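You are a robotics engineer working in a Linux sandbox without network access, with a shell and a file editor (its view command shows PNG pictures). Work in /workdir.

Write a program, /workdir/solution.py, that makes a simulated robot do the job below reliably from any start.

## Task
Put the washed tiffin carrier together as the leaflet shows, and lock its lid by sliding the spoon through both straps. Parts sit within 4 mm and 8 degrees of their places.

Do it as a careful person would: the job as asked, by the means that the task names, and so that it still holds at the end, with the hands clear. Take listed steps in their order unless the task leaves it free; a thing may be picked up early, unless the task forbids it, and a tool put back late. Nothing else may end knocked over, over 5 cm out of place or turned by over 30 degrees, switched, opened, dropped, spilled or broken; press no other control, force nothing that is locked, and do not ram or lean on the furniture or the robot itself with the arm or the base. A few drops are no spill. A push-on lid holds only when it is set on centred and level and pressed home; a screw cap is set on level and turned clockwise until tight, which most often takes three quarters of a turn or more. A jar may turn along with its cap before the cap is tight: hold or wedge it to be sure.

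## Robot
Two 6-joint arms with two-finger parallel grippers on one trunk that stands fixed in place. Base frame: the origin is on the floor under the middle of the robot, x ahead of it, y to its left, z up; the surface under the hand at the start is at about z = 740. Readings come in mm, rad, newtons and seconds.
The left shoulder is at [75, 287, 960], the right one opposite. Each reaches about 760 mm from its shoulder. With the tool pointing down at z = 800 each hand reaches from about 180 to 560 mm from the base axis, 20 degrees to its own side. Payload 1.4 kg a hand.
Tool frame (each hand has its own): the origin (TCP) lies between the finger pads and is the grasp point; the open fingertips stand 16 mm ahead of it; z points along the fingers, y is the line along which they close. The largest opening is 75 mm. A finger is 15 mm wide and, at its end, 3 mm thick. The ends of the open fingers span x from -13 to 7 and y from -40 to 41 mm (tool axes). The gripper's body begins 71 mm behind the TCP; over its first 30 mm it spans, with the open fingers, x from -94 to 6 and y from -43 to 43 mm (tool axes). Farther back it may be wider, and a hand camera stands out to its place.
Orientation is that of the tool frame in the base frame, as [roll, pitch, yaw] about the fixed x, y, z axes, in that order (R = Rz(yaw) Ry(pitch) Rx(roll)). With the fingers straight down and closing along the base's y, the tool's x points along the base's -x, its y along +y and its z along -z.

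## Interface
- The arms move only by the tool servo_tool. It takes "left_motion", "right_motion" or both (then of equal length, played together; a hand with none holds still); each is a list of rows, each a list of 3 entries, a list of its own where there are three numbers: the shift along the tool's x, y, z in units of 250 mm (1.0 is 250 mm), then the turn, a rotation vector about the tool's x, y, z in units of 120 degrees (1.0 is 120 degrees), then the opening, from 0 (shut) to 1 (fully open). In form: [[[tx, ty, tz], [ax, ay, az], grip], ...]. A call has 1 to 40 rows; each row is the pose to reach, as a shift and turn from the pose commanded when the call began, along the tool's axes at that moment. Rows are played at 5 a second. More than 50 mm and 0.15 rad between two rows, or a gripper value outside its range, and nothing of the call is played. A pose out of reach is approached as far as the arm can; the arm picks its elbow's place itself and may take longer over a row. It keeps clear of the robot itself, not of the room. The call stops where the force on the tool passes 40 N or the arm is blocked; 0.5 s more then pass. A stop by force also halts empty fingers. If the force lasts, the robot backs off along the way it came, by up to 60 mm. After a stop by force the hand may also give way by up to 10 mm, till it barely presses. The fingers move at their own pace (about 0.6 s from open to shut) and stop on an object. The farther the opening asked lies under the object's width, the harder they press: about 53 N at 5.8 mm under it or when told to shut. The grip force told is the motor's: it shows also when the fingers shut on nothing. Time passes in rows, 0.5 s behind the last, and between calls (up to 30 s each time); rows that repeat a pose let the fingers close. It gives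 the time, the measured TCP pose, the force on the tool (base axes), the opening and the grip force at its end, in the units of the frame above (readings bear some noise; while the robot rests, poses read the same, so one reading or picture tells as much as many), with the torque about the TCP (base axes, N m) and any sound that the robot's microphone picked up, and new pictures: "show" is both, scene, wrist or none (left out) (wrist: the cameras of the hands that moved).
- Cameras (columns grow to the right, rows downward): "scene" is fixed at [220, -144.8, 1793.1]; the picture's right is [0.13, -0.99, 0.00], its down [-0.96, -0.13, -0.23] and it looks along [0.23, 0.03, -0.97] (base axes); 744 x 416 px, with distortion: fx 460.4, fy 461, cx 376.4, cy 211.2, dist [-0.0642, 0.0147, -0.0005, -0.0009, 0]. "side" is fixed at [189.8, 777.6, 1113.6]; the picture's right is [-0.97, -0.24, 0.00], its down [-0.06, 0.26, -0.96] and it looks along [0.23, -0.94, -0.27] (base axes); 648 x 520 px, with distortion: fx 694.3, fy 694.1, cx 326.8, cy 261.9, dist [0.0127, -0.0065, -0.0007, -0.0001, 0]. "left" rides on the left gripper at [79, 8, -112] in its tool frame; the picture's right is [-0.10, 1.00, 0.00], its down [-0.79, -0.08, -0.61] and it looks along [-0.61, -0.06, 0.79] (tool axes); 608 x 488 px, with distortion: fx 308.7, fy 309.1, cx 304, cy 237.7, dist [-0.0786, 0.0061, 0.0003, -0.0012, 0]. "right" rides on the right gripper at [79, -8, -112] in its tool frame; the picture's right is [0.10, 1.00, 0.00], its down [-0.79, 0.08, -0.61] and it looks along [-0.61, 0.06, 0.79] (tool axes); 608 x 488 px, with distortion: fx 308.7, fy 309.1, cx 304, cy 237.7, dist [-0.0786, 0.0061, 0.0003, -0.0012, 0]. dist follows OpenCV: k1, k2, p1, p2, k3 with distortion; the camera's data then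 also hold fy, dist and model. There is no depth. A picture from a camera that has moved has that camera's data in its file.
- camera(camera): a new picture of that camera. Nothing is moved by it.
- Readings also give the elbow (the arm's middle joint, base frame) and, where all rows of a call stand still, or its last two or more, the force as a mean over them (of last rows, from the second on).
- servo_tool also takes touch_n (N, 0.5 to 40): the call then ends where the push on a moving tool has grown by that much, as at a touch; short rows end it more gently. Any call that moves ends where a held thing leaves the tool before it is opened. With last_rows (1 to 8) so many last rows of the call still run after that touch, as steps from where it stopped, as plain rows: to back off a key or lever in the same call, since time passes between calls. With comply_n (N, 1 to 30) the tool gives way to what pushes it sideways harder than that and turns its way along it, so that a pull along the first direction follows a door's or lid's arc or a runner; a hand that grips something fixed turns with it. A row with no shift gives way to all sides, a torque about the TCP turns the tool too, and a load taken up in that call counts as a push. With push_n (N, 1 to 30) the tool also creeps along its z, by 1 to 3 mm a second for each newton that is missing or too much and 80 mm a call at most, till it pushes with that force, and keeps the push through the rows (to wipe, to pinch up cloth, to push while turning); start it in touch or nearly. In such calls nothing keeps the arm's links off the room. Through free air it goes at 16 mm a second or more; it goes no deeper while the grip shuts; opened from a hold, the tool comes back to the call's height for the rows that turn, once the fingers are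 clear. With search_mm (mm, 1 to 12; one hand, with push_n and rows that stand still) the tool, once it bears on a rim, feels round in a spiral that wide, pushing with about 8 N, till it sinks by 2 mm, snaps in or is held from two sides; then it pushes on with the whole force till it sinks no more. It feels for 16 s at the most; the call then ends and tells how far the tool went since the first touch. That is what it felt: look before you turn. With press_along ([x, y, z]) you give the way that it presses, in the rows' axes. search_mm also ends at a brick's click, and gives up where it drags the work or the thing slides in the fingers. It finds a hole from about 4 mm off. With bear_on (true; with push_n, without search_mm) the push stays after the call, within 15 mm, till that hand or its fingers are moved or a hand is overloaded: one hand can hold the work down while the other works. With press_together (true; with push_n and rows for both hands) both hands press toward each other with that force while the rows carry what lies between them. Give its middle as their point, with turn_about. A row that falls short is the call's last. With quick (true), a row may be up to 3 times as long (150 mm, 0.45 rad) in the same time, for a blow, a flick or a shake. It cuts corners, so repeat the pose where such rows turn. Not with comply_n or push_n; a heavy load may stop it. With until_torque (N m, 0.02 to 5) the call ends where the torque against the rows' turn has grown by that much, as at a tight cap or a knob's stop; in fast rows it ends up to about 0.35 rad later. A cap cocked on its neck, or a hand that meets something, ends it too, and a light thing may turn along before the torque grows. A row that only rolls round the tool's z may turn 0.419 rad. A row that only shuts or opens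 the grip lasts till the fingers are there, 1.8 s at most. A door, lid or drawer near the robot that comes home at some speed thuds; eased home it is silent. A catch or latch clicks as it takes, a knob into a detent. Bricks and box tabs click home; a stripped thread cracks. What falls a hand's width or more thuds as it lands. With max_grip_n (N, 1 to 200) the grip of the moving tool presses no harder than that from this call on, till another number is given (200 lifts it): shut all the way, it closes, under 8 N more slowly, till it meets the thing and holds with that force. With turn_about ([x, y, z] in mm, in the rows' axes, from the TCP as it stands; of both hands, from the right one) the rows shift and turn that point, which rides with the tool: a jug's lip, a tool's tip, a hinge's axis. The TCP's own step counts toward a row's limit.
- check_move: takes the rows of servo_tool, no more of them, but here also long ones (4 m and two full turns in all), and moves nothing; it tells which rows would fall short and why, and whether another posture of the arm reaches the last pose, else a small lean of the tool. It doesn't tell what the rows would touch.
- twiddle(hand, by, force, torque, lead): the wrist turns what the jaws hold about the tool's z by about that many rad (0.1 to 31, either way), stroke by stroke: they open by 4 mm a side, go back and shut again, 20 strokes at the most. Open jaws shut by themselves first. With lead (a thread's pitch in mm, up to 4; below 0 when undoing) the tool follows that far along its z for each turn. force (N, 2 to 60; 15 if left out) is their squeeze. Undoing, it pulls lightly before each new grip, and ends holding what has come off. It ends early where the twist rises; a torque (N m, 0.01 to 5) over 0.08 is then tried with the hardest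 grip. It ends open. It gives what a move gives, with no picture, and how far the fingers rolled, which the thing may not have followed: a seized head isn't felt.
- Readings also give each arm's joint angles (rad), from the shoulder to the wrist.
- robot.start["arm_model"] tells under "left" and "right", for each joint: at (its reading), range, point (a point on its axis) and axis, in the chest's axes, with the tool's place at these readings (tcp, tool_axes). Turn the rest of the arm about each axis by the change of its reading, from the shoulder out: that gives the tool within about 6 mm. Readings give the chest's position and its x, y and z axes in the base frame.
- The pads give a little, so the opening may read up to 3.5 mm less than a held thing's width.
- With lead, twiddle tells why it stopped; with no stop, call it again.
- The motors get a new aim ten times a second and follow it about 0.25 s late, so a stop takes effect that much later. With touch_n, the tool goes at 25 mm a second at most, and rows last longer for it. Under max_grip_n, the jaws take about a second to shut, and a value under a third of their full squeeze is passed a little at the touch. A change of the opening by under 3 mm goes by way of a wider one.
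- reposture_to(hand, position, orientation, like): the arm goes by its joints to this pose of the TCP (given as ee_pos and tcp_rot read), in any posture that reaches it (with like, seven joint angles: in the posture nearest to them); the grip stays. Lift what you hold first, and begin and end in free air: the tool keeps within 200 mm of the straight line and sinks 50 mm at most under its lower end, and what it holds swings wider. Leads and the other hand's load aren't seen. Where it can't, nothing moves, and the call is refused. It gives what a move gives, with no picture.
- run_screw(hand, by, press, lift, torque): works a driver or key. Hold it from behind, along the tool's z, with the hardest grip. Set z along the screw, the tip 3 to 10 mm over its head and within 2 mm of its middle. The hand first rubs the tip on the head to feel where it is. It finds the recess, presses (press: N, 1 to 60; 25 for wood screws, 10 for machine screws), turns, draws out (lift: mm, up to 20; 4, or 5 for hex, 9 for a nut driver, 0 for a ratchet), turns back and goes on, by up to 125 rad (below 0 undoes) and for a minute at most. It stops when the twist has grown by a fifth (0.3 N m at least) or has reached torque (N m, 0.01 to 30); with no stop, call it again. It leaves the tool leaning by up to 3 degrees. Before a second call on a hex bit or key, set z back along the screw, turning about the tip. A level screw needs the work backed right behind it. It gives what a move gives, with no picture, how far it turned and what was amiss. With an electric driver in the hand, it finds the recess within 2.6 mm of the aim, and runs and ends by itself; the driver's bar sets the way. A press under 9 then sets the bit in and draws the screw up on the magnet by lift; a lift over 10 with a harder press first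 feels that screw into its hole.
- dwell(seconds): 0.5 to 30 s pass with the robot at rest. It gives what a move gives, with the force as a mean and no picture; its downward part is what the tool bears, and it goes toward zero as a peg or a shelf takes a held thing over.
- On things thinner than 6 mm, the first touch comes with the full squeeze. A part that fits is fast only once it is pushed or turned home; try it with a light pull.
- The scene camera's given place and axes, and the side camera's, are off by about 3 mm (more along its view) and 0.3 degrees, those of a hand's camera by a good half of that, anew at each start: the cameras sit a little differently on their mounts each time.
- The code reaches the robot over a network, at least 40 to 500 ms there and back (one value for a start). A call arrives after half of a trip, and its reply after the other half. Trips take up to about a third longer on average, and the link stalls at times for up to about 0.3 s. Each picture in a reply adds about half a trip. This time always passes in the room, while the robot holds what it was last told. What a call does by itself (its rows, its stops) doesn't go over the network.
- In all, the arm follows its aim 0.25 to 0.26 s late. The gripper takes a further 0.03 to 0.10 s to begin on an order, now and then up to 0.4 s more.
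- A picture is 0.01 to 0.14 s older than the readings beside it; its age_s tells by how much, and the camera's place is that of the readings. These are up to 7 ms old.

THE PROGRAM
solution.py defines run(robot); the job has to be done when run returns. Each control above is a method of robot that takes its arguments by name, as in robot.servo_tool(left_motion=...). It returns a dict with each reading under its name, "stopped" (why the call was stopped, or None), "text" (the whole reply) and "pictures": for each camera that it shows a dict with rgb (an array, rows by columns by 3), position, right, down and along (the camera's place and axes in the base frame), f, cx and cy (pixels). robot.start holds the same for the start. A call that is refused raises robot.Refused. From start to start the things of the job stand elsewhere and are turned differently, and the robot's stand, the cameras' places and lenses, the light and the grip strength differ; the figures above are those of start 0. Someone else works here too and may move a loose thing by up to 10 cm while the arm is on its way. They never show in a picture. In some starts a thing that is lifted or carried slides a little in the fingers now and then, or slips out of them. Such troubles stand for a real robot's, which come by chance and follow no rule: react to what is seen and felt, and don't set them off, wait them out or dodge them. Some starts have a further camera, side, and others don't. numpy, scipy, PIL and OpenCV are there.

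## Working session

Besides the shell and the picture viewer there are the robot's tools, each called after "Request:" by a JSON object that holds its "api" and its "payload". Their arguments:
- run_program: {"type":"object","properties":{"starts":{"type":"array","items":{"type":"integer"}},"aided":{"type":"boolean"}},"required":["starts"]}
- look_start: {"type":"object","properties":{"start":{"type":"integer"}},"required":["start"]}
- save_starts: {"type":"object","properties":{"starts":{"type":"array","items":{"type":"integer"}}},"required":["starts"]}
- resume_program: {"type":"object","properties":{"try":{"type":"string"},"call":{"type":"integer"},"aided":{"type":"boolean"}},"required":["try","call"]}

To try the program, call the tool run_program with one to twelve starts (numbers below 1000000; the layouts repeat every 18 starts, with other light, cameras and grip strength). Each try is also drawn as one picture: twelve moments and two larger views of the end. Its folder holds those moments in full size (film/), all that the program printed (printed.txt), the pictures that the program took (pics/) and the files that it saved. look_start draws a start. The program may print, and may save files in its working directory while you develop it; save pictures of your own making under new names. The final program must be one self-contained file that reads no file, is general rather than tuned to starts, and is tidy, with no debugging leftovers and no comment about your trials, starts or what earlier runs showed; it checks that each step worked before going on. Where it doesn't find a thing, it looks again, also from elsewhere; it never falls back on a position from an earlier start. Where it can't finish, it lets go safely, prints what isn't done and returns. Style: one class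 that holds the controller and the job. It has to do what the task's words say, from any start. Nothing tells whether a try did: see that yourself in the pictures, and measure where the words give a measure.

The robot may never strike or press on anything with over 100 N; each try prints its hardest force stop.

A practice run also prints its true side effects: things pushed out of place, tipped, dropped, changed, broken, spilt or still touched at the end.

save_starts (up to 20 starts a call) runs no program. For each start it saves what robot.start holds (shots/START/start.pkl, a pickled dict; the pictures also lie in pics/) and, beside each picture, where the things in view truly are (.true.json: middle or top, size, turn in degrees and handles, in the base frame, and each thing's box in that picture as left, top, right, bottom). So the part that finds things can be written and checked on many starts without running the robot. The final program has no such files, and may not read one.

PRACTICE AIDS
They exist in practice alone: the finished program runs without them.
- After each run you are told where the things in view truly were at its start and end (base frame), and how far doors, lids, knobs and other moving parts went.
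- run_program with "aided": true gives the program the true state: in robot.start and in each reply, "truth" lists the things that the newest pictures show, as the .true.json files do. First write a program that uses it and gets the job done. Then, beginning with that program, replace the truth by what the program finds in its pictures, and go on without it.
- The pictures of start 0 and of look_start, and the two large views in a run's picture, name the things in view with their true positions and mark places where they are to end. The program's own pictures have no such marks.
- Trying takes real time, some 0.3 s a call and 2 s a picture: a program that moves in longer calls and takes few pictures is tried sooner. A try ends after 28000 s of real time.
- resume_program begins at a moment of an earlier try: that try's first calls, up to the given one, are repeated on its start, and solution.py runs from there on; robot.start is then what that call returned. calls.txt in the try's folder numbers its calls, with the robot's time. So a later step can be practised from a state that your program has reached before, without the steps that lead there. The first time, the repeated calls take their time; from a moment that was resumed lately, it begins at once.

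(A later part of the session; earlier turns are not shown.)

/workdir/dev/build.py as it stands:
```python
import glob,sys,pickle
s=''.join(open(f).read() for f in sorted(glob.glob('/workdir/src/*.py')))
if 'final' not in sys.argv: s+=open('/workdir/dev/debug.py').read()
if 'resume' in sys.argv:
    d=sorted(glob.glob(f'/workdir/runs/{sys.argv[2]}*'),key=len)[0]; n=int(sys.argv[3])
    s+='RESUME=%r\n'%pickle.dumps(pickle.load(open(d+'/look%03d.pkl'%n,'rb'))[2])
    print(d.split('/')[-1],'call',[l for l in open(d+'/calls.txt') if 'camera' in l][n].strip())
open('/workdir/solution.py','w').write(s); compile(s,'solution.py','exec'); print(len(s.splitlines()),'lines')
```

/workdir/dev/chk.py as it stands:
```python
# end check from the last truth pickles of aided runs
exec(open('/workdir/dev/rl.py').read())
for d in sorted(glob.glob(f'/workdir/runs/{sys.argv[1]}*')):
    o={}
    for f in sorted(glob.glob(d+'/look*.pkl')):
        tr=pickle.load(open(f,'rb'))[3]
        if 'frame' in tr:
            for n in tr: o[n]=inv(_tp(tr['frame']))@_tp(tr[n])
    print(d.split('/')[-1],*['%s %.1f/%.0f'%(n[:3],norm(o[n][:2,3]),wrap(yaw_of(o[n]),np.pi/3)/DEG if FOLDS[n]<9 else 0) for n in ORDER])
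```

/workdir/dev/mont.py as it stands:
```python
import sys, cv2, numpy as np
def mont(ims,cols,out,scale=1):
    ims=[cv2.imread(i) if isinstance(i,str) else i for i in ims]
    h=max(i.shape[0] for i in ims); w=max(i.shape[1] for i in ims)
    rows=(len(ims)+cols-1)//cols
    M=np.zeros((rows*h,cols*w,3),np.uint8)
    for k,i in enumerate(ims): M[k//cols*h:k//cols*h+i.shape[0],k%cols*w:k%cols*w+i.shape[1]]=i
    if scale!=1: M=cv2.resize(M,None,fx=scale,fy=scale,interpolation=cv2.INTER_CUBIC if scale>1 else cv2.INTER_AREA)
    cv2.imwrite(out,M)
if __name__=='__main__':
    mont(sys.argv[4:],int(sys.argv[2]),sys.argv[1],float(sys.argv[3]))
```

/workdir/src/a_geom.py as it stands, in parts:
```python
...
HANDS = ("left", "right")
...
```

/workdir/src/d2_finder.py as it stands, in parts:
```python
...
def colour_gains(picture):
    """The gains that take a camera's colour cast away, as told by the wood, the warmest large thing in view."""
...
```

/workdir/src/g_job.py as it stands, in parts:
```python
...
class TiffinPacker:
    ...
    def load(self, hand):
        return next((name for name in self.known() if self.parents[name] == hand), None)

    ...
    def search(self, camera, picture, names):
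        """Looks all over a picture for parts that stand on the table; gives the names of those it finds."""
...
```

Request:
{"api": "run_program", "payload": {"starts": [95,113,131,149,167,112,130,110,111,114], "aided": true}}

```text
start 95: the program ran to its end; ended at 899 s after 369 calls; force stops 0; side effects: none; picture: runs/044_start95/film.png
truly, at the start (base frame, mm): tiffin frame middle [446.0, 0.0, 820.0], turned -90.0 degrees; green tin middle [290.0, -231.0, 763.0], turned -58.0 degrees; yellow tin middle [495.0, 237.0, 763.0], turned -107.0 degrees; red tin middle [286.0, 284.0, 763.0], turned 114.0 degrees; rice rack middle [322.0, 88.0, 755.0], turned -98.0 degrees; divider middle [309.0, -67.0, 755.0], turned 8.0 degrees; sauce cup middle [540.0, 32.0, 754.0], turned 100.0 degrees; tiffin lid middle [476.0, -168.0, 762.0], turned -2.0 degrees; long spoon middle [225.0, -4.0, 757.0], turned -94.0 degrees; spoon rest middle [225.0, -1.0, 748.0], turned -94.0 degrees; new washer middle [341.0, 425.0, 759.0], turned -90.0 degrees; knurled headgear middle [426.0, 415.0, 778.0], turned -90.0 degrees; thumb nut middle [256.0, 430.0, 748.0], turned -90.0 degrees; tiffin leaflet middle [685.0, 0.0, 873.0], turned -90.0 degrees
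truly, at the end (base frame, mm): tiffin frame middle [446.0, 0.0, 820.0], turned -90.0 degrees; green tin middle [445.0, 0.0, 767.0], turned 90.0 degrees; yellow tin middle [446.0, 0.0, 809.0], turned -90.0 degrees; red tin middle [446.0, 1.0, 851.0], turned -90.0 degrees; rice rack middle [446.0, 1.0, 766.0], turned -157.0 degrees; divider middle [448.0, -13.0, 808.0], turned -90.0 degrees; sauce cup middle [446.0, 1.0, 849.0], turned 44.0 degrees; tiffin lid middle [447.0, 0.0, 890.0], turned -90.0 degrees; long spoon middle [447.0, -21.0, 881.0], turned -89.0 degrees; spoon rest middle [225.0, -1.0, 748.0], turned -94.0 degrees; thumb nut middle [256.0, 430.0, 748.0], turned -90.0 degrees; cross handle middle [261.0, 675.0, 746.0], turned -75.0 degrees; new washer middle [341.0, 425.0, 759.0], turned -90.0 degrees; knurled headgear middle [426.0, 415.0, 778.0], turned -90.0 degrees

start 113: the program ran to its end; ended at 1017 s after 420 calls; force stops 0; side effects: none; picture: runs/044_start113/film.png
truly, at the start (base frame, mm): tiffin frame middle [446.0, 0.0, 820.0], turned -90.0 degrees; green tin middle [290.0, -231.0, 763.0], turned -58.0 degrees; yellow tin middle [495.0, 237.0, 763.0], turned -107.0 degrees; red tin middle [286.0, 284.0, 763.0], turned 114.0 degrees; rice rack middle [322.0, 88.0, 755.0], turned -98.0 degrees; divider middle [309.0, -67.0, 755.0], turned 8.0 degrees; sauce cup middle [540.0, 32.0, 754.0], turned 100.0 degrees; tiffin lid middle [476.0, -168.0, 762.0], turned -2.0 degrees; long spoon middle [225.0, -4.0, 757.0], turned -94.0 degrees; spoon rest middle [225.0, -1.0, 748.0], turned -94.0 degrees; new washer middle [341.0, 425.0, 759.0], turned -90.0 degrees; thumb nut middle [256.0, 430.0, 748.0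], turned -90.0 degrees; knurled headgear middle [426.0, 415.0, 778.0], turned -90.0 degrees; tiffin leaflet middle [685.0, 0.0, 873.0], turned -90.0 degrees
truly, at the end (base frame, mm): tiffin frame middle [446.0, 0.0, 820.0], turned -90.0 degrees; green tin middle [445.0, 0.0, 767.0], turned 90.0 degrees; yellow tin middle [447.0, 0.0, 809.0], turned -90.0 degrees; red tin middle [445.0, 1.0, 851.0], turned -90.0 degrees; rice rack middle [446.0, 0.0, 766.0], turned -159.0 degrees; divider middle [446.0, -12.0, 808.0], turned -90.0 degrees; sauce cup middle [445.0, 1.0, 849.0], turned 25.0 degrees; tiffin lid middle [447.0, 1.0, 890.0], turned -90.0 degrees; long spoon middle [447.0, -21.0, 881.0], turned -90.0 degrees; spoon rest middle [225.0, -1.0, 748.0], turned -94.0 degrees; thumb nut middle [256.0, 430.0, 748.0], turned -90.0 degrees; cross handle middle [261.0, 675.0, 746.0], turned -75.0 degrees; new washer middle [341.0, 425.0, 759.0], turned -90.0 degrees; knurled headgear middle [426.0, 415.0, 778.0], turned -90.0 degrees
Trying again: the right hand does not reach.

start 131: the program ran to its end; ended at 769 s after 383 calls; force stops 0; side effects: none; picture: runs/044_start131/film.png
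truly, at the start (base frame, mm): tiffin frame middle [446.0, 0.0, 820.0], turned -90.0 degrees; green tin middle [290.0, -231.0, 763.0], turned -58.0 degrees; yellow tin middle [495.0, 237.0, 763.0], turned -107.0 degrees; red tin middle [286.0, 284.0, 763.0], turned 114.0 degrees; rice rack middle [322.0, 88.0, 755.0], turned -98.0 degrees; divider middle [309.0, -67.0, 755.0], turned 8.0 degrees; sauce cup middle [540.0, 32.0, 754.0], turned 100.0 degrees; tiffin lid middle [476.0, -168.0, 762.0], turned -2.0 degrees; long spoon middle [225.0, -4.0, 757.0], turned -94.0 degrees; spoon rest middle [225.0, -1.0, 748.0], turned -94.0 degrees; new washer middle [341.0, 425.0, 759.0], turned -90.0 degrees; knurled headgear middle [426.0, 415.0, 778.0], turned -90.0 degrees; thumb nut middle [256.0, 430.0, 748.0], turned -90.0 degrees; tiffin leaflet middle [685.0, 0.0, 873.0], turned -90.0 degrees
truly, at the end (base frame, mm): tiffin frame middle [446.0, 0.0, 820.0], turned -90.0 degrees; green tin middle [446.0, -1.0, 767.0], turned 90.0 degrees; yellow tin middle [446.0, -1.0, 809.0], turned -90.0 degrees; red tin middle [446.0, -1.0, 851.0], turned -90.0 degrees; rice rack middle [445.0, -1.0, 766.0], turned -157.0 degrees; divider middle [448.0, -12.0, 808.0], turned -91.0 degrees; sauce cup middle [446.0, -1.0, 849.0], turned 38.0 degrees; tiffin lid middle [447.0, 0.0, 890.0], turned -90.0 degrees; long spoon middle [446.0, -21.0, 881.0], turned -91.0 degrees; spoon rest middle [225.0, -1.0, 748.0], turned -94.0 degrees; thumb nut middle [256.0, 430.0, 748.0], turned -90.0 degrees; cross handle middle [261.0, 675.0, 746.0], turned -75.0 degrees; new washer middle [341.0, 425.0, 759.0], turned -90.0 degrees; knurled headgear middle [426.0, 415.0, 778.0], turned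 -90.0 degrees

start 149: the program ran to its end; ended at 723 s after 375 calls; force stops 0; side effects: none; picture: runs/044_start149/film.png
truly, at the start (base frame, mm): tiffin frame middle [446.0, 0.0, 820.0], turned -90.0 degrees; green tin middle [290.0, -231.0, 763.0], turned -58.0 degrees; yellow tin middle [495.0, 237.0, 763.0], turned -107.0 degrees; red tin middle [286.0, 284.0, 763.0], turned 114.0 degrees; rice rack middle [322.0, 88.0, 755.0], turned -98.0 degrees; divider middle [309.0, -67.0, 755.0], turned 8.0 degrees; sauce cup middle [540.0, 32.0, 754.0], turned 100.0 degrees; tiffin lid middle [476.0, -168.0, 762.0], turned -2.0 degrees; long spoon middle [225.0, -4.0, 757.0], turned -94.0 degrees; spoon rest middle [225.0, -1.0, 748.0], turned -94.0 degrees; new washer middle [341.0, 425.0, 759.0], turned -90.0 degrees; thumb nut middle [256.0, 430.0, 748.0], turned -90.0 degrees; knurled headgear middle [426.0, 415.0, 778.0], turned -90.0 degrees; tiffin leaflet middle [685.0, 0.0, 873.0], turned -90.0 degrees
truly, at the end (base frame, mm): tiffin frame middle [446.0, 0.0, 820.0], turned -90.0 degrees; green tin middle [446.0, -1.0, 767.0], turned 90.0 degrees; yellow tin middle [446.0, 0.0, 809.0], turned -90.0 degrees; red tin middle [447.0, 1.0, 851.0], turned -90.0 degrees; rice rack middle [446.0, 0.0, 766.0], turned -158.0 degrees; divider middle [448.0, -14.0, 808.0], turned -90.0 degrees; sauce cup middle [447.0, 0.0, 849.0], turned 64.0 degrees; tiffin lid middle [446.0, 1.0, 890.0], turned -89.0 degrees; long spoon middle [446.0, -21.0, 881.0], turned -90.0 degrees; spoon rest middle [225.0, -1.0, 748.0], turned -94.0 degrees; thumb nut middle [256.0, 430.0, 748.0], turned -90.0 degrees; cross handle middle [261.0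, 675.0, 746.0], turned -75.0 degrees; new washer middle [341.0, 425.0, 759.0], turned -90.0 degrees; knurled headgear middle [426.0, 415.0, 778.0], turned -90.0 degrees

start 167: the program ran to its end; ended at 737 s after 359 calls; force stops 0; side effects: none; picture: runs/044_start167/film.png
truly, at the start (base frame, mm): tiffin frame middle [446.0, 0.0, 820.0], turned -90.0 degrees; green tin middle [290.0, -231.0, 763.0], turned -58.0 degrees; yellow tin middle [495.0, 237.0, 763.0], turned -107.0 degrees; red tin middle [286.0, 284.0, 763.0], turned 114.0 degrees; rice rack middle [322.0, 88.0, 755.0], turned -98.0 degrees; divider middle [309.0, -67.0, 755.0], turned 8.0 degrees; sauce cup middle [540.0, 32.0, 754.0], turned 100.0 degrees; tiffin lid middle [476.0, -168.0, 762.0], turned -2.0 degrees; long spoon middle [225.0, -4.0, 757.0], turned -94.0 degrees; spoon rest middle [225.0, -1.0, 748.0], turned -94.0 degrees; new washer middle [341.0, 425.0, 759.0], turned -90.0 degrees; thumb nut middle [256.0, 430.0, 748.0], turned -90.0 degrees; knurled headgear middle [426.0, 415.0, 778.0], turned -90.0 degrees; tiffin leaflet middle [685.0, 0.0, 873.0], turned -90.0 degrees
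truly, at the end (base frame, mm): tiffin frame middle [446.0, 0.0, 820.0], turned -90.0 degrees; green tin middle [446.0, 0.0, 767.0], turned 90.0 degrees; yellow tin middle [446.0, 0.0, 809.0], turned -90.0 degrees; red tin middle [445.0, 1.0, 851.0], turned -90.0 degrees; rice rack middle [445.0, -1.0, 766.0], turned -158.0 degrees; divider middle [447.0, -14.0, 808.0], turned -90.0 degrees; sauce cup middle [445.0, 1.0, 849.0], turned 24.0 degrees; tiffin lid middle [446.0, 1.0, 890.0], turned -90.0 degrees; long spoon middle [446.0, -20.0, 881.0], turned -90.0 degrees; spoon rest middle [225.0, -1.0, 748.0], turned -94.0 degrees; thumb nut middle [256.0, 430.0, 748.0], turned -90.0 degrees; cross handle middle [261.0, 675.0, 746.0], turned -75.0 degrees; new washer middle [341.0, 425.0, 759.0], turned -90.0 degrees; knurled headgear middle [426.0, 415.0, 778.0], turned -90.0 degrees

start 112: the program ran to its end; ended at 786 s after 397 calls; force stops 0; side effects: none; picture: runs/044_start112/film.png
truly, at the start (base frame, mm): tiffin frame middle [487.0, -46.0, 820.0], turned 1.0 degrees; green tin middle [292.0, -336.0, 763.0], turned -93.0 degrees; yellow tin middle [439.0, 198.0, 763.0], turned 87.0 degrees; red tin middle [277.0, 147.0, 763.0], turned -6.0 degrees; rice rack middle [339.0, -50.0, 755.0], turned -88.0 degrees; divider middle [351.0, -189.0, 755.0], turned -148.0 degrees; sauce cup middle [488.0, -183.0, 754.0], turned 21.0 degrees; tiffin lid middle [468.0, -347.0, 762.0], turned -106.0 degrees; long spoon middle [248.0, -126.0, 757.0], turned -88.0 degrees; spoon rest middle [248.0, -123.0, 748.0], turned -88.0 degrees; thumb nut middle [256.0, 330.0, 748.0], turned -90.0 degrees; new washer middle [341.0, 325.0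, 759.0], turned -90.0 degrees; knurled headgear middle [426.0, 315.0, 778.0], turned -90.0 degrees; tiffin leaflet middle [685.0, -100.0, 873.0], turned -90.0 degrees
truly, at the end (base frame, mm): tiffin frame middle [465.0, -4.0, 820.0], turned -80.0 degrees; green tin middle [464.0, -5.0, 767.0], turned -79.0 degrees; yellow tin middle [464.0, -4.0, 809.0], turned 101.0 degrees; red tin middle [465.0, -4.0, 851.0], turned -80.0 degrees; rice rack middle [464.0, -6.0, 766.0], turned -167.0 degrees; divider middle [453.0, 1.0, 808.0], turned 161.0 degrees; sauce cup middle [464.0, -3.0, 849.0], turned -59.0 degrees; tiffin lid middle [465.0, -5.0, 890.0], turned -79.0 degrees; long spoon middle [469.0, -24.0, 881.0], turned -79.0 degrees; spoon rest middle [248.0, -123.0, 748.0], turned -88.0 degrees; cross handle middle [261.0, 575.0, 746.0], turned -75.0 degrees; thumb nut middle [256.0, 330.0, 748.0], turned -90.0 degrees; new washer middle [341.0, 325.0, 759.0], turned -90.0 degrees; scrap tray middle [391.0, 615.0, 753.0], turned -88.0 degrees; knurled headgear middle [426.0, 315.0, 778.0], turned -90.0 degrees

start 130: the program ran to its end; ended at 801 s after 369 calls; force stops 0; side effects: none; picture: runs/044_start130/film.png
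truly, at the start (base frame, mm): tiffin frame middle [487.0, -46.0, 820.0], turned 1.0 degrees; green tin middle [292.0, -336.0, 763.0], turned -93.0 degrees; yellow tin middle [439.0, 198.0, 763.0], turned 87.0 degrees; red tin middle [277.0, 147.0, 763.0], turned -6.0 degrees; rice rack middle [339.0, -50.0, 755.0], turned -88.0 degrees; divider middle [351.0, -189.0, 755.0], turned -148.0 degrees; sauce cup middle [488.0, -183.0, 754.0], turned 21.0 degrees; tiffin lid middle [468.0, -347.0, 762.0], turned -106.0 degrees; long spoon middle [248.0, -126.0, 757.0], turned -88.0 degrees; spoon rest middle [248.0, -123.0, 748.0], turned -88.0 degrees; thumb nut middle [256.0, 330.0, 748.0], turned -90.0 degrees; new washer middle [341.0, 325.0, 759.0], turned -90.0 degrees; knurled headgear middle [426.0, 315.0, 778.0], turned -90.0 degrees; tiffin leaflet middle [685.0, -100.0, 873.0], turned -90.0 degrees
truly, at the end (base frame, mm): tiffin frame middle [465.0, -5.0, 820.0], turned -90.0 degrees; green tin middle [464.0, -5.0, 767.0], turned 90.0 degrees; yellow tin middle [466.0, -4.0, 809.0], turned 90.0 degrees; red tin middle [465.0, -5.0, 851.0], turned -90.0 degrees; rice rack middle [464.0, -5.0, 766.0], turned -149.0 degrees; divider middle [456.0, 2.0, 808.0], turned 151.0 degrees; sauce cup middle [466.0, -5.0, 849.0], turned -37.0 degrees; tiffin lid middle [464.0, -5.0, 890.0], turned -90.0 degrees; long spoon middle [465.0, -26.0, 881.0], turned -90.0 degrees; spoon rest middle [248.0, -123.0, 748.0], turned -88.0 degrees; cross handle middle [261.0, 575.0, 746.0], turned -75.0 degrees; thumb nut middle [256.0, 330.0, 748.0], turned -90.0 degrees; new washer middle [341.0, 325.0, 759.0], turned -90.0 degrees; scrap tray middle [391.0, 615.0, 753.0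], turned -88.0 degrees; knurled headgear middle [426.0, 315.0, 778.0], turned -90.0 degrees

start 110: the program ran to its end; ended at 870 s after 445 calls; force stops 0; side effects: none; picture: runs/044_start110/film.png
truly, at the start (base frame, mm): tiffin frame middle [582.0, 68.0, 820.0], turned -72.0 degrees; green tin middle [389.0, -184.0, 763.0], turned -5.0 degrees; yellow tin middle [556.0, 299.0, 763.0], turned -97.0 degrees; red tin middle [374.0, 301.0, 763.0], turned -153.0 degrees; rice rack middle [437.0, 124.0, 755.0], turned -82.0 degrees; divider middle [443.0, -52.0, 755.0], turned -17.0 degrees; sauce cup middle [630.0, -73.0, 754.0], turned 52.0 degrees; tiffin lid middle [580.0, -222.0, 762.0], turned 158.0 degrees; long spoon middle [335.0, 33.0, 757.0], turned -83.0 degrees; spoon rest middle [335.0, 36.0, 748.0], turned -83.0 degrees; thumb nut middle [356.0, 480.0, 748.0], turned -90.0 degrees; new washer middle [441.0, 475.0, 759.0], turned -90.0 degrees
truly, at the end (base frame, mm): tiffin frame middle [474.0, -15.0, 820.0], turned -90.0 degrees; green tin middle [474.0, -14.0, 767.0], turned 89.0 degrees; yellow tin middle [474.0, -15.0, 809.0], turned -90.0 degrees; red tin middle [473.0, -14.0, 851.0], turned 90.0 degrees; rice rack middle [474.0, -14.0, 766.0], turned -95.0 degrees; divider middle [484.0, -10.0, 808.0], turned 30.0 degrees; sauce cup middle [473.0, -14.0, 849.0], turned 97.0 degrees; tiffin lid middle [474.0, -14.0, 890.0], turned 90.0 degrees; long spoon middle [473.0, -35.0, 881.0], turned -90.0 degrees; thumb nut middle [356.0, 480.0, 748.0], turned -90.0 degrees; spoon rest middle [335.0, 36.0, 748.0], turned -83.0 degrees; new washer middle [441.0, 475.0, 759.0], turned -90.0 degrees; cross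 handle middle [361.0, 725.0, 746.0], turned -75.0 degrees
Trying again: the lid has gone.

start 111: the program ran to its end; ended at 735 s after 379 calls; force stops 0; side effects: none; picture: runs/044_start111/film.png
truly, at the start (base frame, mm): tiffin frame middle [593.0, -86.0, 820.0], turned -100.0 degrees; green tin middle [402.0, -342.0, 763.0], turned -1.0 degrees; yellow tin middle [529.0, 114.0, 763.0], turned 89.0 degrees; red tin middle [372.0, 167.0, 763.0], turned -178.0 degrees; rice rack middle [437.0, -55.0, 755.0], turned -98.0 degrees; divider middle [439.0, -199.0, 755.0], turned -33.0 degrees; sauce cup middle [544.0, -229.0, 754.0], turned -168.0 degrees; tiffin lid middle [571.0, -332.0, 762.0], turned -1.0 degrees; long spoon middle [338.0, -122.0, 757.0], turned -90.0 degrees; spoon rest middle [338.0, -118.0, 748.0], turned -90.0 degrees; thumb nut middle [356.0, 330.0, 748.0], turned -90.0 degrees; new washer middle [441.0, 325.0, 759.0], turned -90.0 degrees; knurled headgear middle [526.0, 315.0, 778.0], turned -90.0 degrees
truly, at the end (base frame, mm): tiffin frame middle [426.0, -17.0, 820.0], turned -90.0 degrees; green tin middle [425.0, -18.0, 767.0], turned 90.0 degrees; yellow tin middle [427.0, -17.0, 809.0], turned 90.0 degrees; red tin middle [427.0, -17.0, 851.0], turned 90.0 degrees; rice rack middle [426.0, -16.0, 766.0], turned 170.0 degrees; divider middle [427.0, -27.0, 808.0], turned -89.0 degrees; sauce cup middle [426.0, -17.0, 849.0], turned 102.0 degrees; tiffin lid middle [426.0, -18.0, 890.0], turned 90.0 degrees; long spoon middle [427.0, -37.0, 881.0], turned -90.0 degrees; spoon rest middle [338.0, -118.0, 748.0], turned -90.0 degrees; cross handle middle [361.0, 575.0, 746.0], turned -75.0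 degrees; thumb nut middle [356.0, 330.0, 748.0], turned -90.0 degrees

start 114: the program ran to its end; ended at 918 s after 422 calls; force stops 0; side effects: none; picture: runs/044_start114/film.png
truly, at the start (base frame, mm): tiffin frame middle [533.0, -137.0, 820.0], turned -95.0 degrees; green tin middle [328.0, -411.0, 763.0], turned -174.0 degrees; yellow tin middle [497.0, 85.0, 763.0], turned 87.0 degrees; red tin middle [327.0, 118.0, 763.0], turned -110.0 degrees; rice rack middle [387.0, -85.0, 755.0], turned -88.0 degrees; divider middle [394.0, -244.0, 755.0], turned -41.0 degrees; sauce cup middle [552.0, -268.0, 754.0], turned -43.0 degrees; tiffin lid middle [523.0, -388.0, 762.0], turned 7.0 degrees; long spoon middle [287.0, -148.0, 757.0], turned -93.0 degrees; spoon rest middle [287.0, -145.0, 748.0], turned -93.0 degrees; thumb nut middle [306.0, 280.0, 748.0], turned -90.0 degrees; new washer middle [391.0, 275.0, 759.0], turned -90.0 degrees; knurled headgear middle [476.0, 265.0, 778.0], turned -90.0 degrees
truly, at the end (base frame, mm): tiffin frame middle [412.0, -34.0, 820.0], turned -90.0 degrees; green tin middle [413.0, -35.0, 767.0], turned -89.0 degrees; yellow tin middle [412.0, -34.0, 809.0], turned 90.0 degrees; red tin middle [412.0, -33.0, 851.0], turned -90.0 degrees; rice rack middle [412.0, -35.0, 766.0], turned -179.0 degrees; divider middle [413.0, -46.0, 808.0], turned -90.0 degrees; sauce cup middle [411.0, -33.0, 849.0], turned -132.0 degrees; tiffin lid middle [412.0, -35.0, 890.0], turned 90.0 degrees; long spoon middle [411.0, -54.0, 881.0], turned -90.0 degrees; spoon rest middle [287.0, -145.0, 748.0], turned -93.0 degrees; cross handle middle [311.0, 525.0, 746.0], turned -75.0 degrees; thumb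 nut middle [306.0, 280.0, 748.0], turned -90.0 degrees; scrap tray middle [441.0, 565.0, 753.0], turned -88.0 degrees
Trying again: the green has gone.
```

```bash
cd /workdir; python3 dev/chk.py 044; cat dev/ev.sh; bash dev/ev.sh 044 | cut -c1-260; grep -B12 -A6 "does not reach" runs/044_start113/log.txt | cut -c1-170; python3 -c "
import json;print(json.load(open('runs/044_start113/pics/000_scene.json'))['position'])"
```

```text
044_start110 gre 1.0/-1 rac 1.0/0 yel 0.0/0 div 0.9/-0 red 1.4/0 cup 1.4/0 lid 1.0/0 spo 1.4/0
044_start111 gre 1.4/0 rac 1.0/0 yel 1.0/0 div 1.9/1 red 1.0/0 cup 0.0/0 lid 1.0/0 spo 1.4/0
044_start112 gre 1.4/1 rac 2.2/0 yel 1.0/1 div 1.5/1 red 0.0/0 cup 1.4/0 lid 1.0/1 spo 0.6/1
044_start113 gre 1.0/0 rac 0.0/0 yel 1.0/0 div 0.3/0 red 1.4/0 cup 1.4/0 lid 1.4/0 spo 1.0/0
044_start114 gre 1.4/1 rac 1.0/0 yel 0.0/0 div 1.0/0 red 1.0/0 cup 1.4/0 lid 1.0/0 spo 1.4/0
044_start130 gre 1.0/0 rac 1.0/0 yel 1.4/0 div 1.8/1 red 0.0/0 cup 1.0/0 lid 1.0/0 spo 0.0/0
044_start131 gre 1.0/0 rac 1.4/0 yel 1.0/0 div 2.2/-1 red 1.0/0 cup 1.0/0 lid 1.0/0 spo 0.4/-1
044_start149 gre 1.0/0 rac 0.0/0 yel 0.0/0 div 3.0/0 red 1.4/0 cup 1.0/0 lid 1.0/1 spo 0.0/0
044_start167 gre 0.0/0 rac 1.4/0 yel 0.0/0 div 2.5/0 red 1.4/0 cup 1.4/0 lid 1.0/0 spo 1.0/0
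044_start95 gre 1.0/0 rac 1.0/0 yel 0.0/0 div 2.4/0 red 1.0/0 cup 1.0/0 lid 1.0/0 spo 0.6/1
for d in runs/$1*; do echo "== $d"; grep -n "JUMP\|!!\|REACH\|STOP\|SOUND\|fit#.*\(left\|right\) FAIL\|END\|Error" $d/log.txt | sed 's/: */:/' | awk '{k=$1; sub(/^[0-9]*:/,"",k); if(k!=p || k !~ /fit#|REACH/) print; p=k}' | cut -c1-${2:-130} | head -${3:-14}; done
== runs/044_start110
179:fit#54 left FAIL 
249:JUMP lid [580.0, -222.0, 762.0] 158.0 -> [583.0, -144.0, 762.0] 160.0 0
250:fit#76 right FAIL lid?81/16/10
253:!! the lid has gone
342:END t 869.9 cpu 48 pics 106 ['green', 'rack', 'yellow', 'divider', 'red', 'cup', 'lid', 'spoon']
== runs/044_start111
308:fit#92 left FAIL fra:135/64/69 spo?35/16/16
321:fit#94 left FAIL fra:131/66/69 spo?42/32/44
329:END t 735.3 cpu 52 pics 97 ['green', 'rack', 'yellow', 'divider', 'red', 'cup', 'lid', 'spoon']
== runs/044_start112
293:fit#85 right FAIL spo?28/10/10
307:END t 786.0 cpu 44 pics 91 ['green', 'rack', 'yellow', 'divider', 'red', 'cup', 'lid', 'spoon']
== runs/044_start113
142:fit#42 right FAIL fra:46/74/66 div?45/33/0
147:!! the right hand does not reach
338:END t 1016.7 cpu 50 pics 103 ['green', 'rack', 'yellow', 'divider', 'red', 'cup', 'lid', 'spoon']
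== runs/044_start114
61:JUMP green [328.0, -411.0, 763.0] -174.0 -> [349.0, -324.0, 763.0] -173.0 0
62:fit#19 right FAIL gre?120/10/6
65:!! the green has gone
329:END t 918.2 cpu 51 pics 102 ['green', 'rack', 'yellow', 'divider', 'red', 'cup', 'lid', 'spoon']
== runs/044_start130
323:END t 800.9 cpu 50 pics 91 ['green', 'rack', 'yellow', 'divider', 'red', 'cup', 'lid', 'spoon']
== runs/044_start131
296:END t 768.5 cpu 42 pics 92 ['green', 'rack', 'yellow', 'divider', 'red', 'cup', 'lid', 'spoon']
== runs/044_start149
135:JUMP divider [309.0, -67.0, 755.0] 8.0 -> [322.0, 1.0, 755.0] 7.0 0
136:fit#38 right FAIL div?53/13/0
301:END t 722.5 cpu 46 pics 91 ['green', 'rack', 'yellow', 'divider', 'red', 'cup', 'lid', 'spoon']
== runs/044_start167
287:END t 736.8 cpu 42 pics 89 ['green', 'rack', 'yellow', 'divider', 'red', 'cup', 'lid', 'spoon']
== runs/044_start95
183:fit#1 left FAIL 
255:fit#2 right FAIL red?134/32/20
544:END t 898.5 cpu 65 pics 92 ['green', 'rack', 'yellow', 'divider', 'red', 'cup', 'lid', 'spoon']
  settle [1.4 1.5 1.6][-0.3 -0.1 0.5]
  settle [0.4 0.2 -1.0][0.0 -0.0 0.1]
  grip right 0 -> 1.9 50.1
  fit#41 right OK div:45/84/0
     divider hold [-12.1 19.2 26.1] lean 0.3 tilt 0
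 plan divider 2.1 right [-12 19 26] tilt 32 [443 -6 793] 0.0s
 > lower right divider c180 t446
  fit#42 right FAIL fra:46/74/66 div?45/33/0
  fit#42 right FAIL fra:55/79/76 div?55/38/0
  fit#42 right FAIL fra:56/79/76 div?55/38/0
  fit#42 right OK fra:55/82/80 div:54/85/0
     divider hold [-15.7 24.5 29.0] lean 24.1 rel [-4.6 6.9 116.7][20.4 12.9 0.1] frame [442.9 -5.9 740.0] TRUE [-1.7 1.6 112.4] yaw 2 tilt 24
  !! the right hand does not reach
> recover c183 t457
 grip right 0 -> 1.9 50.3
 fit#43 right OK div:54/84/0
    divider hold [-15.8 24.6 29.4] lean 24.1 rel [-4.4 7.5 116.6][20.8 12.2 -0.0] frame [442.9 -5.9 740.0] TRUE [-1.7 2.6 112.4] yaw 2 tilt 24
 fit#44 scene OK fra:112/69/71 red:138/73/88 cup:75/84/0 lid:85/88/88 spo:57/86/87
> install divider c190 t474
[566.7, 134.8, 1739.0]
```

```bash
cd /workdir && for s in 95 131 149 167 111 130; do awk '/> lower .* divider/{s=1} /> install red/{s=0} s' runs/044_start$s/log.txt | grep -v "fit#" | tail -5 | cut -c1-175; echo; done; sed -n 153,175p runs/044_start113/log.txt | grep -v "fit#\|settle" | cut -c1-150
```

```text
  settle [-0.8 0.1 1.1][0.1 0.1 0.0]
  settle [-0.2 -0.9 0.3][-0.1 -0.1 0.1]
  settle [-0.9 0.1 1.0][0.2 0.1 0.2] x2 [-0.4 0.2 1.0][0.3 -0.2 0.6]
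 grip right 20 -> 19.9 0.0
    divider rel [1.3 0.5 2.0][0.2 -0.3 -0.1] frame [445.8 7.1 740.2] TRUE [1.3 1.0 0.4] yaw 0 tilt 0

    divider rel [0.6 1.0 2.6][-0.2 0.0 -0.6] frame [441.5 -2.9 740.2] TRUE [0.3 2.2 0.4] yaw -1 tilt 0
> install divider c206 t423
 > inspect divider c206 t423
     divider rel [-0.2 1.6 1.6][0.5 -0.4 -0.6] frame [441.6 -3.0 740.2] TRUE [0.3 2.2 0.4] yaw -1 tilt 0
     divider rel [0.0 2.0 0.9][0.2 -0.1 -0.6] frame [441.5 -3.2 740.2] TRUE [0.3 2.2 0.4] yaw -1 tilt 0

  settle [-1.0 1.5 2.2][0.2 0.0 0.1] x4 [-0.1 -0.3 1.9][0.1 -0.4 0.1]
  settle [-0.2 0.2 1.0][0.0 0.3 0.1]
  settle [-0.9 0.3 0.4][0.2 0.2 -0.0] x5 [-0.4 0.3 0.5][0.7 -0.7 -0.1]
 grip right 20 -> 20.0 0.0
    divider rel [2.1 1.4 1.6][0.1 -0.5 -0.5] frame [448.4 -3.1 740.1] TRUE [2.3 2.0 0.4] yaw 0 tilt 0

  settle [-0.1 0.3 0.7][0.2 0.1 -0.1]
  settle [-1.1 0.1 1.1][-0.0 0.0 -0.0] x1 [-0.1 -0.3 1.1][-0.2 -0.3 0.3]
  settle [-0.4 0.4 1.5][0.1 -0.1 0.2] x8 [1.1 -1.0 1.0][0.1 -0.7 -0.2]
 grip right 20 -> 20.2 0.1
    divider rel [2.4 -0.4 2.2][-0.2 -0.4 -0.4] frame [448.0 -0.1 740.2] TRUE [2.3 1.0 0.4] yaw 0 tilt 0

  settle [-0.4 -1.4 0.7][-0.1 0.1 -0.1] x1 [0.2 -0.1 1.3][0.0 -0.0 0.4]
  settle [-0.3 -0.3 0.7][0.3 0.1 0.3]
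  settle [-0.5 -0.1 1.0][0.1 0.2 0.3]
 grip right 20 -> 20.0 0.1
    divider rel [-1.1 -1.0 2.0][-0.0 -0.0 0.1] frame [424.7 -19.5 740.0] TRUE [-1.7 0.8 0.4] yaw 1 tilt 0

  settle [-0.7 -0.2 -0.6][0.1 0.2 -0.0]
  settle [0.1 -0.9 1.6][-0.1 -0.1 0.0]
  settle [-0.1 -0.1 0.7][0.0 -0.0 0.1]
 grip right 20 -> 20.0 0.0
    divider rel [-0.2 0.5 2.0][-0.3 -0.1 0.3] frame [466.9 -6.6 740.0] TRUE [-1.2 1.1 0.4] yaw -0 tilt 0

> install divider c190 t474
 plan divider None 0.0s
 plan divider 7.9 right [-16 25 29] tilt 7 [380 -260 740] 0.0s
 > set_down divider  c190 t474
     divider hold [-15.7 24.6 29.5] lean 1.0 tilt 1
  put [0.3 -1.1 2.6][-0.2 0.0 -0.1] F [-0.6, -0.6, 3.6]
  grip right 20 -> 19.9 0.0
> install divider c201 t502
 > pick divider  c201 t502
  plan divider 2.3 right [-11 20 26] tilt 32 [443 -6 792] 0.1s
  grip right 0 -> 1.9 49.9
     divider hold [-12.4 19.1 26.0] lean 0.2 tilt 0
 plan divider 2.2 right [-12 19 26] tilt 32 [443 -6 792] 0.0s
```

```bash
cd /workdir && grep -n "^SEATS" -A2 src/*.py; sed -n 1,44p src/c1_shapes.py; cat > /tmp/t2.py <<'E'
import glob,re,numpy as np
np.set_printoptions(precision=1,suppress=True)
R={}
for f in glob.glob('/workdir/runs/03[469]*/log.txt')+glob.glob('/workdir/runs/04[34]*/log.txt'):
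    L=open(f).read().split('\n')
    for i,l in enumerate(L):
        if re.match(r' grip \w+ [1-9]',l):
            for k in range(1,4):
                m=re.match(r'\s+(\w+) rel \[(.*?)\].*TRUE \[(.*?)\]',L[i+k] if i+k<len(L) else '')
                if m:
                    x=re.search(r' x(\d) ',L[i-1]); R.setdefault(m[1],[]).append([*map(float,m[2].split()),*map(float,m[3].split()),int(x[1]) if x else 0]); break
for n,v in R.items():
    v=np.array(v); r=np.hypot(v[:,3],v[:,4]); print(n,len(v),'est z',np.percentile(v[:,2],[0,10,50,90,100]),'true z',np.unique(v[:,5]),'r',np.percentile(r,[50,90,100]),'settles',np.bincount(v[:,6].astype(int)))
E
python3 /tmp/t2.py
```

```text
src/f_plan.py:5:SEATS = dict(zip(ORDER, (3.9, 10.9, 45.5, 52.5, 87.1, 94.9, 128.7, 140.2)))  # heights in the frame
src/f_plan.py-6-STRAP_TOP, STRAP_OUTSIDE, STRAP_INSIDE = 161.0, 65.0, 62.1
src/f_plan.py-7-EAR_UNDERSIDE = {"green": 35.7, "yellow": 35.7, "red": 35.7, "lid": 6.4}
def ears(top):
    span = (top - 4, top, STEEL, ANY)
    return around([box(53.5, 60.5, -14.5, 14.5, *span), box(66.5, 71.5, -14.5, 14.5, *span),
                   box(60.5, 66.5, 10.5, 14.5, *span), box(60.5, 66.5, -14.5, -10.5, *span)], 2)


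def tin(paint):
    profile = [(0, 0), (50, 0), (50, 4.2), (55, 4.2), (55, 45.7), (52.7, 45.7), (52.7, 7), (0, 7)]
    return [lathe(profile, [ANY] * 3 + [paint] * 2 + [CREAM] * 2, 40), *ears(39.7)]


def strap():
    x = (62.1, 65)
    return [box(49, 62.1, -8.9, 8.9, 0, 3.9, STEEL, ANY),
            box(*x, -8.9, -5.75, 0, 152, STRAP), box(*x, 5.75, 8.9, 0, 152, STRAP),
            box(*x, -5.75, 5.75, 0, 140.2, STEEL, STRAP), box(*x, -5.75, 5.75, 147.5, 152, STRAP),
            block(plate(*x, -8.9, 8.9, 152), plate(*x, -4, 4, 160.8), STEEL, STRAP)]


def spoon():
    tip = [[(-81.5, -1.5, z), (-71.5, -4.2, z), (-71.5, 4.2, z), (-81.5, 1.5, z)] for z in (0, 3.9)]
    return [box(-71.5, 81, -4.2, 4.2, 0, 3.9, PINK), block(*tip, PINK),
            lathe([(0, -3), (9.1, -1.7), (15, 1.5), (16.6, 4.4), (0, 4.4)], [PINK] * 4, 24, 1.4, 101)]


SHAPES = {name: mesh(solids) for name, solids in {
    "frame": [lathe([(0, 0), (50.1, 0), (50.1, 3.9), (0, 3.9)], [ANY, ANY, STEEL], 40), *around(strap(), 2)],
    "green": tin(GREEN),
    "rack": [lathe([(0, 5), (49.7, 5), (49.7, 6.9), (0, 6.9)], [ANY, ANY, STEEL], 40),
             lathe([(0, 6.9), (6.6, 6.9), (6.6, 30.8), (0, 30.8)], [BLACK] * 3, 14)],
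    "yellow": tin(YELLOW),
    "divider": [lathe([(0, 0), (6.4, 0), (6.4, 30.9), (0, 30.9)], [BLUE] * 3, 14),
                *around([box(6, 49.2, -1.5, 1.5, 0, 25.7, BLUE)], 3)],
    "red": tin(RED),
    "cup": [lathe([(0, 0), (15, 0), (23.6, 2.2), (24.8, 28.1), (23.3, 28.1), (22.2, 2.8), (0, 2.8)],
                  [ANY, ANY, ORANGE, ORANGE, ANY, ANY], 36)],
    "lid": [lathe([(0, 0), (50, 0), (50, 5), (54.6, 5), (54.6, 9.6), (0, 9.6)], [ANY] * 4 + [CREAM], 40), *ears(10.4),
            box(-8.5, 8.5, -24.4, 24.4, 35, 43.1, BLACK), *around([box(-7.8, 7.8, 21, 24, 9.6, 35, ANY)], 2)],
    "spoon": spoon(),
}.items()}
# In how many equal steps round its axis each part looks the same.
FOLDS = {"frame": 2, "green": 2, "rack": 72, "yellow": 2, "divider": 3, "red": 2, "cup": 72, "lid": 2, "spoon": 1}


green 46 est z [-1.2 -0.9 -0.5  0.1  0.2] true z [0.6] r [1.  1.4 2.8] settles [46]
rack 46 est z [-0.1  0.2  0.7  1.3  1.7] true z [-2.4] r [1.  2.1 2.2] settles [13 12 11  3  1  1  1  0  4]
yellow 46 est z [0.5 0.7 0.9 1.1 1.2] true z [1.  1.1] r [1.  1.4 2.2] settles [46]
divider 39 est z [0.6 1.1 1.6 2.2 2.7] true z [0.4 0.5] r [1.2 2.2 3. ] settles [15  4  6  4  1  1  1  1  6]
red 46 est z [0.  0.7 1.  1.2 1.4] true z [1.4 1.5] r [1.  1.4 1.4] settles [46]
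cup 48 est z [-0.2  0.   0.3  0.7  0.9] true z [0.5] r [1.  1.4 4.1] settles [17 13  5  5  0  1  1  1  5]
lid 45 est z [-1.1 -0.7 -0.5 -0.4  0. ] true z [0.2] r [1.  1.4 2. ] settles [45]
spoon 44 est z [0.1 0.3 0.5 0.7 1. ] true z [0.5] r [1.  1.4 2.2] settles [44]
```

```bash
cd /workdir && sed -i 's/(3.9, 10.9, 45.5, 52.5, 87.1, 94.9, 128.7, 140.2)/(3.9, 11.2, 46.0, 53.6, 87.6, 94.9, 128.7, 140.2)/' src/f_plan.py && python3 dev/build.py
```

```text
1841 lines
```

Request:
{"api": "save_starts", "payload": {"starts": [200,201,202,203,204,205,206,207,208,209,210,211,212,213,214,215,216,217,218,219]}}

```text
shots/200: start.pkl, pics/000_scene.true.json, pics/000_right.true.json, pics/000_left.true.json, pics/000_side.true.json
shots/201: start.pkl, pics/000_scene.true.json, pics/000_right.true.json, pics/000_left.true.json, pics/000_side.true.json
shots/202: start.pkl, pics/000_scene.true.json, pics/000_right.true.json, pics/000_left.true.json, pics/000_side.true.json
shots/203: start.pkl, pics/000_scene.true.json, pics/000_right.true.json, pics/000_left.true.json, pics/000_side.true.json
shots/204: start.pkl, pics/000_scene.true.json, pics/000_right.true.json, pics/000_left.true.json, pics/000_side.true.json
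shots/205: start.pkl, pics/000_scene.true.json, pics/000_right.true.json, pics/000_left.true.json, pics/000_side.true.json
shots/206: start.pkl, pics/000_scene.true.json, pics/000_right.true.json, pics/000_left.true.json, pics/000_side.true.json
shots/207: start.pkl, pics/000_scene.true.json, pics/000_right.true.json, pics/000_left.true.json, pics/000_side.true.json
shots/208: start.pkl, pics/000_scene.true.json, pics/000_right.true.json, pics/000_left.true.json, pics/000_side.true.json
shots/209: start.pkl, pics/000_scene.true.json, pics/000_right.true.json, pics/000_left.true.json, pics/000_side.true.json
shots/210: start.pkl, pics/000_scene.true.json, pics/000_right.true.json, pics/000_left.true.json, pics/000_side.true.json
shots/211: start.pkl, pics/000_scene.true.json, pics/000_right.true.json, pics/000_left.true.json, pics/000_side.true.json
shots/212: start.pkl, pics/000_scene.true.json, pics/000_right.true.json, pics/000_left.true.json, pics/000_side.true.json
shots/213: start.pkl, pics/000_scene.true.json, pics/000_right.true.json, pics/000_left.true.json, pics/000_side.true.json
shots/214: start.pkl, pics/000_scene.true.json, pics/000_right.true.json, pics/000_left.true.json, pics/000_side.true.json
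shots/215: start.pkl, pics/000_scene.true.json, pics/000_right.true.json, pics/000_left.true.json, pics/000_side.true.json
shots/216: start.pkl, pics/000_scene.true.json, pics/000_right.true.json, pics/000_left.true.json, pics/000_side.true.json
shots/217: start.pkl, pics/000_scene.true.json, pics/000_right.true.json, pics/000_left.true.json, pics/000_side.true.json
shots/218: start.pkl, pics/000_scene.true.json, pics/000_right.true.json, pics/000_left.true.json, pics/000_side.true.json
shots/219: start.pkl, pics/000_scene.true.json, pics/000_right.true.json, pics/000_left.true.json, pics/000_side.true.json
```

Request:
{"api": "save_starts", "payload": {"starts": [220,221,222,223,224,225,226,227,228,229,230,231,232,233,234,235,236,237,238,239]}}

```text
shots/220: start.pkl, pics/000_scene.true.json, pics/000_right.true.json, pics/000_left.true.json, pics/000_side.true.json
shots/221: start.pkl, pics/000_scene.true.json, pics/000_right.true.json, pics/000_left.true.json, pics/000_side.true.json
shots/222: start.pkl, pics/000_scene.true.json, pics/000_right.true.json, pics/000_left.true.json, pics/000_side.true.json
shots/223: start.pkl, pics/000_scene.true.json, pics/000_right.true.json, pics/000_left.true.json, pics/000_side.true.json
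shots/224: start.pkl, pics/000_scene.true.json, pics/000_right.true.json, pics/000_left.true.json, pics/000_side.true.json
shots/225: start.pkl, pics/000_scene.true.json, pics/000_right.true.json, pics/000_left.true.json, pics/000_side.true.json
shots/226: start.pkl, pics/000_scene.true.json, pics/000_right.true.json, pics/000_left.true.json, pics/000_side.true.json
shots/227: start.pkl, pics/000_scene.true.json, pics/000_right.true.json, pics/000_left.true.json, pics/000_side.true.json
shots/228: start.pkl, pics/000_scene.true.json, pics/000_right.true.json, pics/000_left.true.json, pics/000_side.true.json
shots/229: start.pkl, pics/000_scene.true.json, pics/000_right.true.json, pics/000_left.true.json, pics/000_side.true.json
shots/230: start.pkl, pics/000_scene.true.json, pics/000_right.true.json, pics/000_left.true.json, pics/000_side.true.json
shots/231: start.pkl, pics/000_scene.true.json, pics/000_right.true.json, pics/000_left.true.json, pics/000_side.true.json
shots/232: start.pkl, pics/000_scene.true.json, pics/000_right.true.json, pics/000_left.true.json, pics/000_side.true.json
shots/233: start.pkl, pics/000_scene.true.json, pics/000_right.true.json, pics/000_left.true.json, pics/000_side.true.json
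shots/234: start.pkl, pics/000_scene.true.json, pics/000_right.true.json, pics/000_left.true.json, pics/000_side.true.json
shots/235: start.pkl, pics/000_scene.true.json, pics/000_right.true.json, pics/000_left.true.json, pics/000_side.true.json
shots/236: start.pkl, pics/000_scene.true.json, pics/000_right.true.json, pics/000_left.true.json, pics/000_side.true.json
shots/237: start.pkl, pics/000_scene.true.json, pics/000_right.true.json, pics/000_left.true.json, pics/000_side.true.json
shots/238: start.pkl, pics/000_scene.true.json, pics/000_right.true.json, pics/000_left.true.json, pics/000_side.true.json
shots/239: start.pkl, pics/000_scene.true.json, pics/000_right.true.json, pics/000_left.true.json, pics/000_side.true.json
```

```bash
cd /workdir && cat > dev/odd.py <<'E'
exec(open('/workdir/dev/rl.py').read().split("if __name__")[0])
ran={int(d.split('start')[1]) for d in glob.glob('/workdir/runs/0[3-9]*_start*') if d.split('start')[1].isdigit()}
R=[]
for d in glob.glob('/workdir/shots/*'):
    s=int(d.split('/')[-1]); st=pickle.load(open(d+'/start.pkl','rb')); P=st['pictures']; f=[]
    for c in ('scene',*HANDS):
        g=np.log(colour_gains(P[c])); im=P[c]['rgb'].astype(np.float32).mean(2); lap=abs(cv2.Laplacian(im,cv2.CV_32F))
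        gr=lambda x:np.percentile(np.hypot(*np.gradient(x)),99.5)
        f+=[g.mean(),g[2]-g[0],g[1]-g[::2].mean(),np.median(lap),gr(im)/gr(cv2.GaussianBlur(im,(0,0),1.5))]
    R.append((s,*P['scene']['position'],*f))
R=np.array(R); Z=(R[:,4:]-R[:,4:].mean(0))/R[:,4:].std(0); N=[c+k for c in 'SLR' for k in ('dark','warm','mag','noise','sharp')]
for k in np.argsort(-abs(Z).max(1)):
    if R[k,0] not in ran and (abs(Z[k]).max()>2.3 or R[k,3]<1600 or R[k,1]<20): print(int(R[k,0]),int(R[k,0])%18,R[k,1:4].astype(int),*['%s%+.1f'%(N[i],Z[k,i]) for i in np.flatnonzero(abs(Z[k])>2)])
E
python3 dev/odd.py
```

```text
3 3 [ 642  -77 1753] Sdark-2.6 Swarm-2.8 Rwarm-4.2
230 14 [ 113   58 2116] Lwarm-3.9 Lmag-2.7
225 9 [ 172  603 1411] Swarm+3.5 Lwarm+2.4
218 2 [   4 -148 2111] Rsharp+3.2
236 2 [ 242 -234 1795] Ldark+2.7 Rwarm-2.1
15 15 [ 655 -147 1746] Smag+2.7 Rwarm-2.6
46 10 [ 619  182 1767] Rdark+2.6 Rwarm+2.6
16 16 [ 665   36 1740] Lmag-2.5
201 3 [ 288   -6 1762] Lnoise+2.5
229 13 [ 730 -134 1745] Snoise+2.4 Lwarm+2.2
216 0 [  84  151 2106] Rmag+2.4
223 7 [ 715  363 1577] Sdark-2.4
36 0 [ 179  111 1771] Rmag-2.3
231 15 [   3 -299 2082] Sdark+2.0
54 0 [ -22  158 2072]
```

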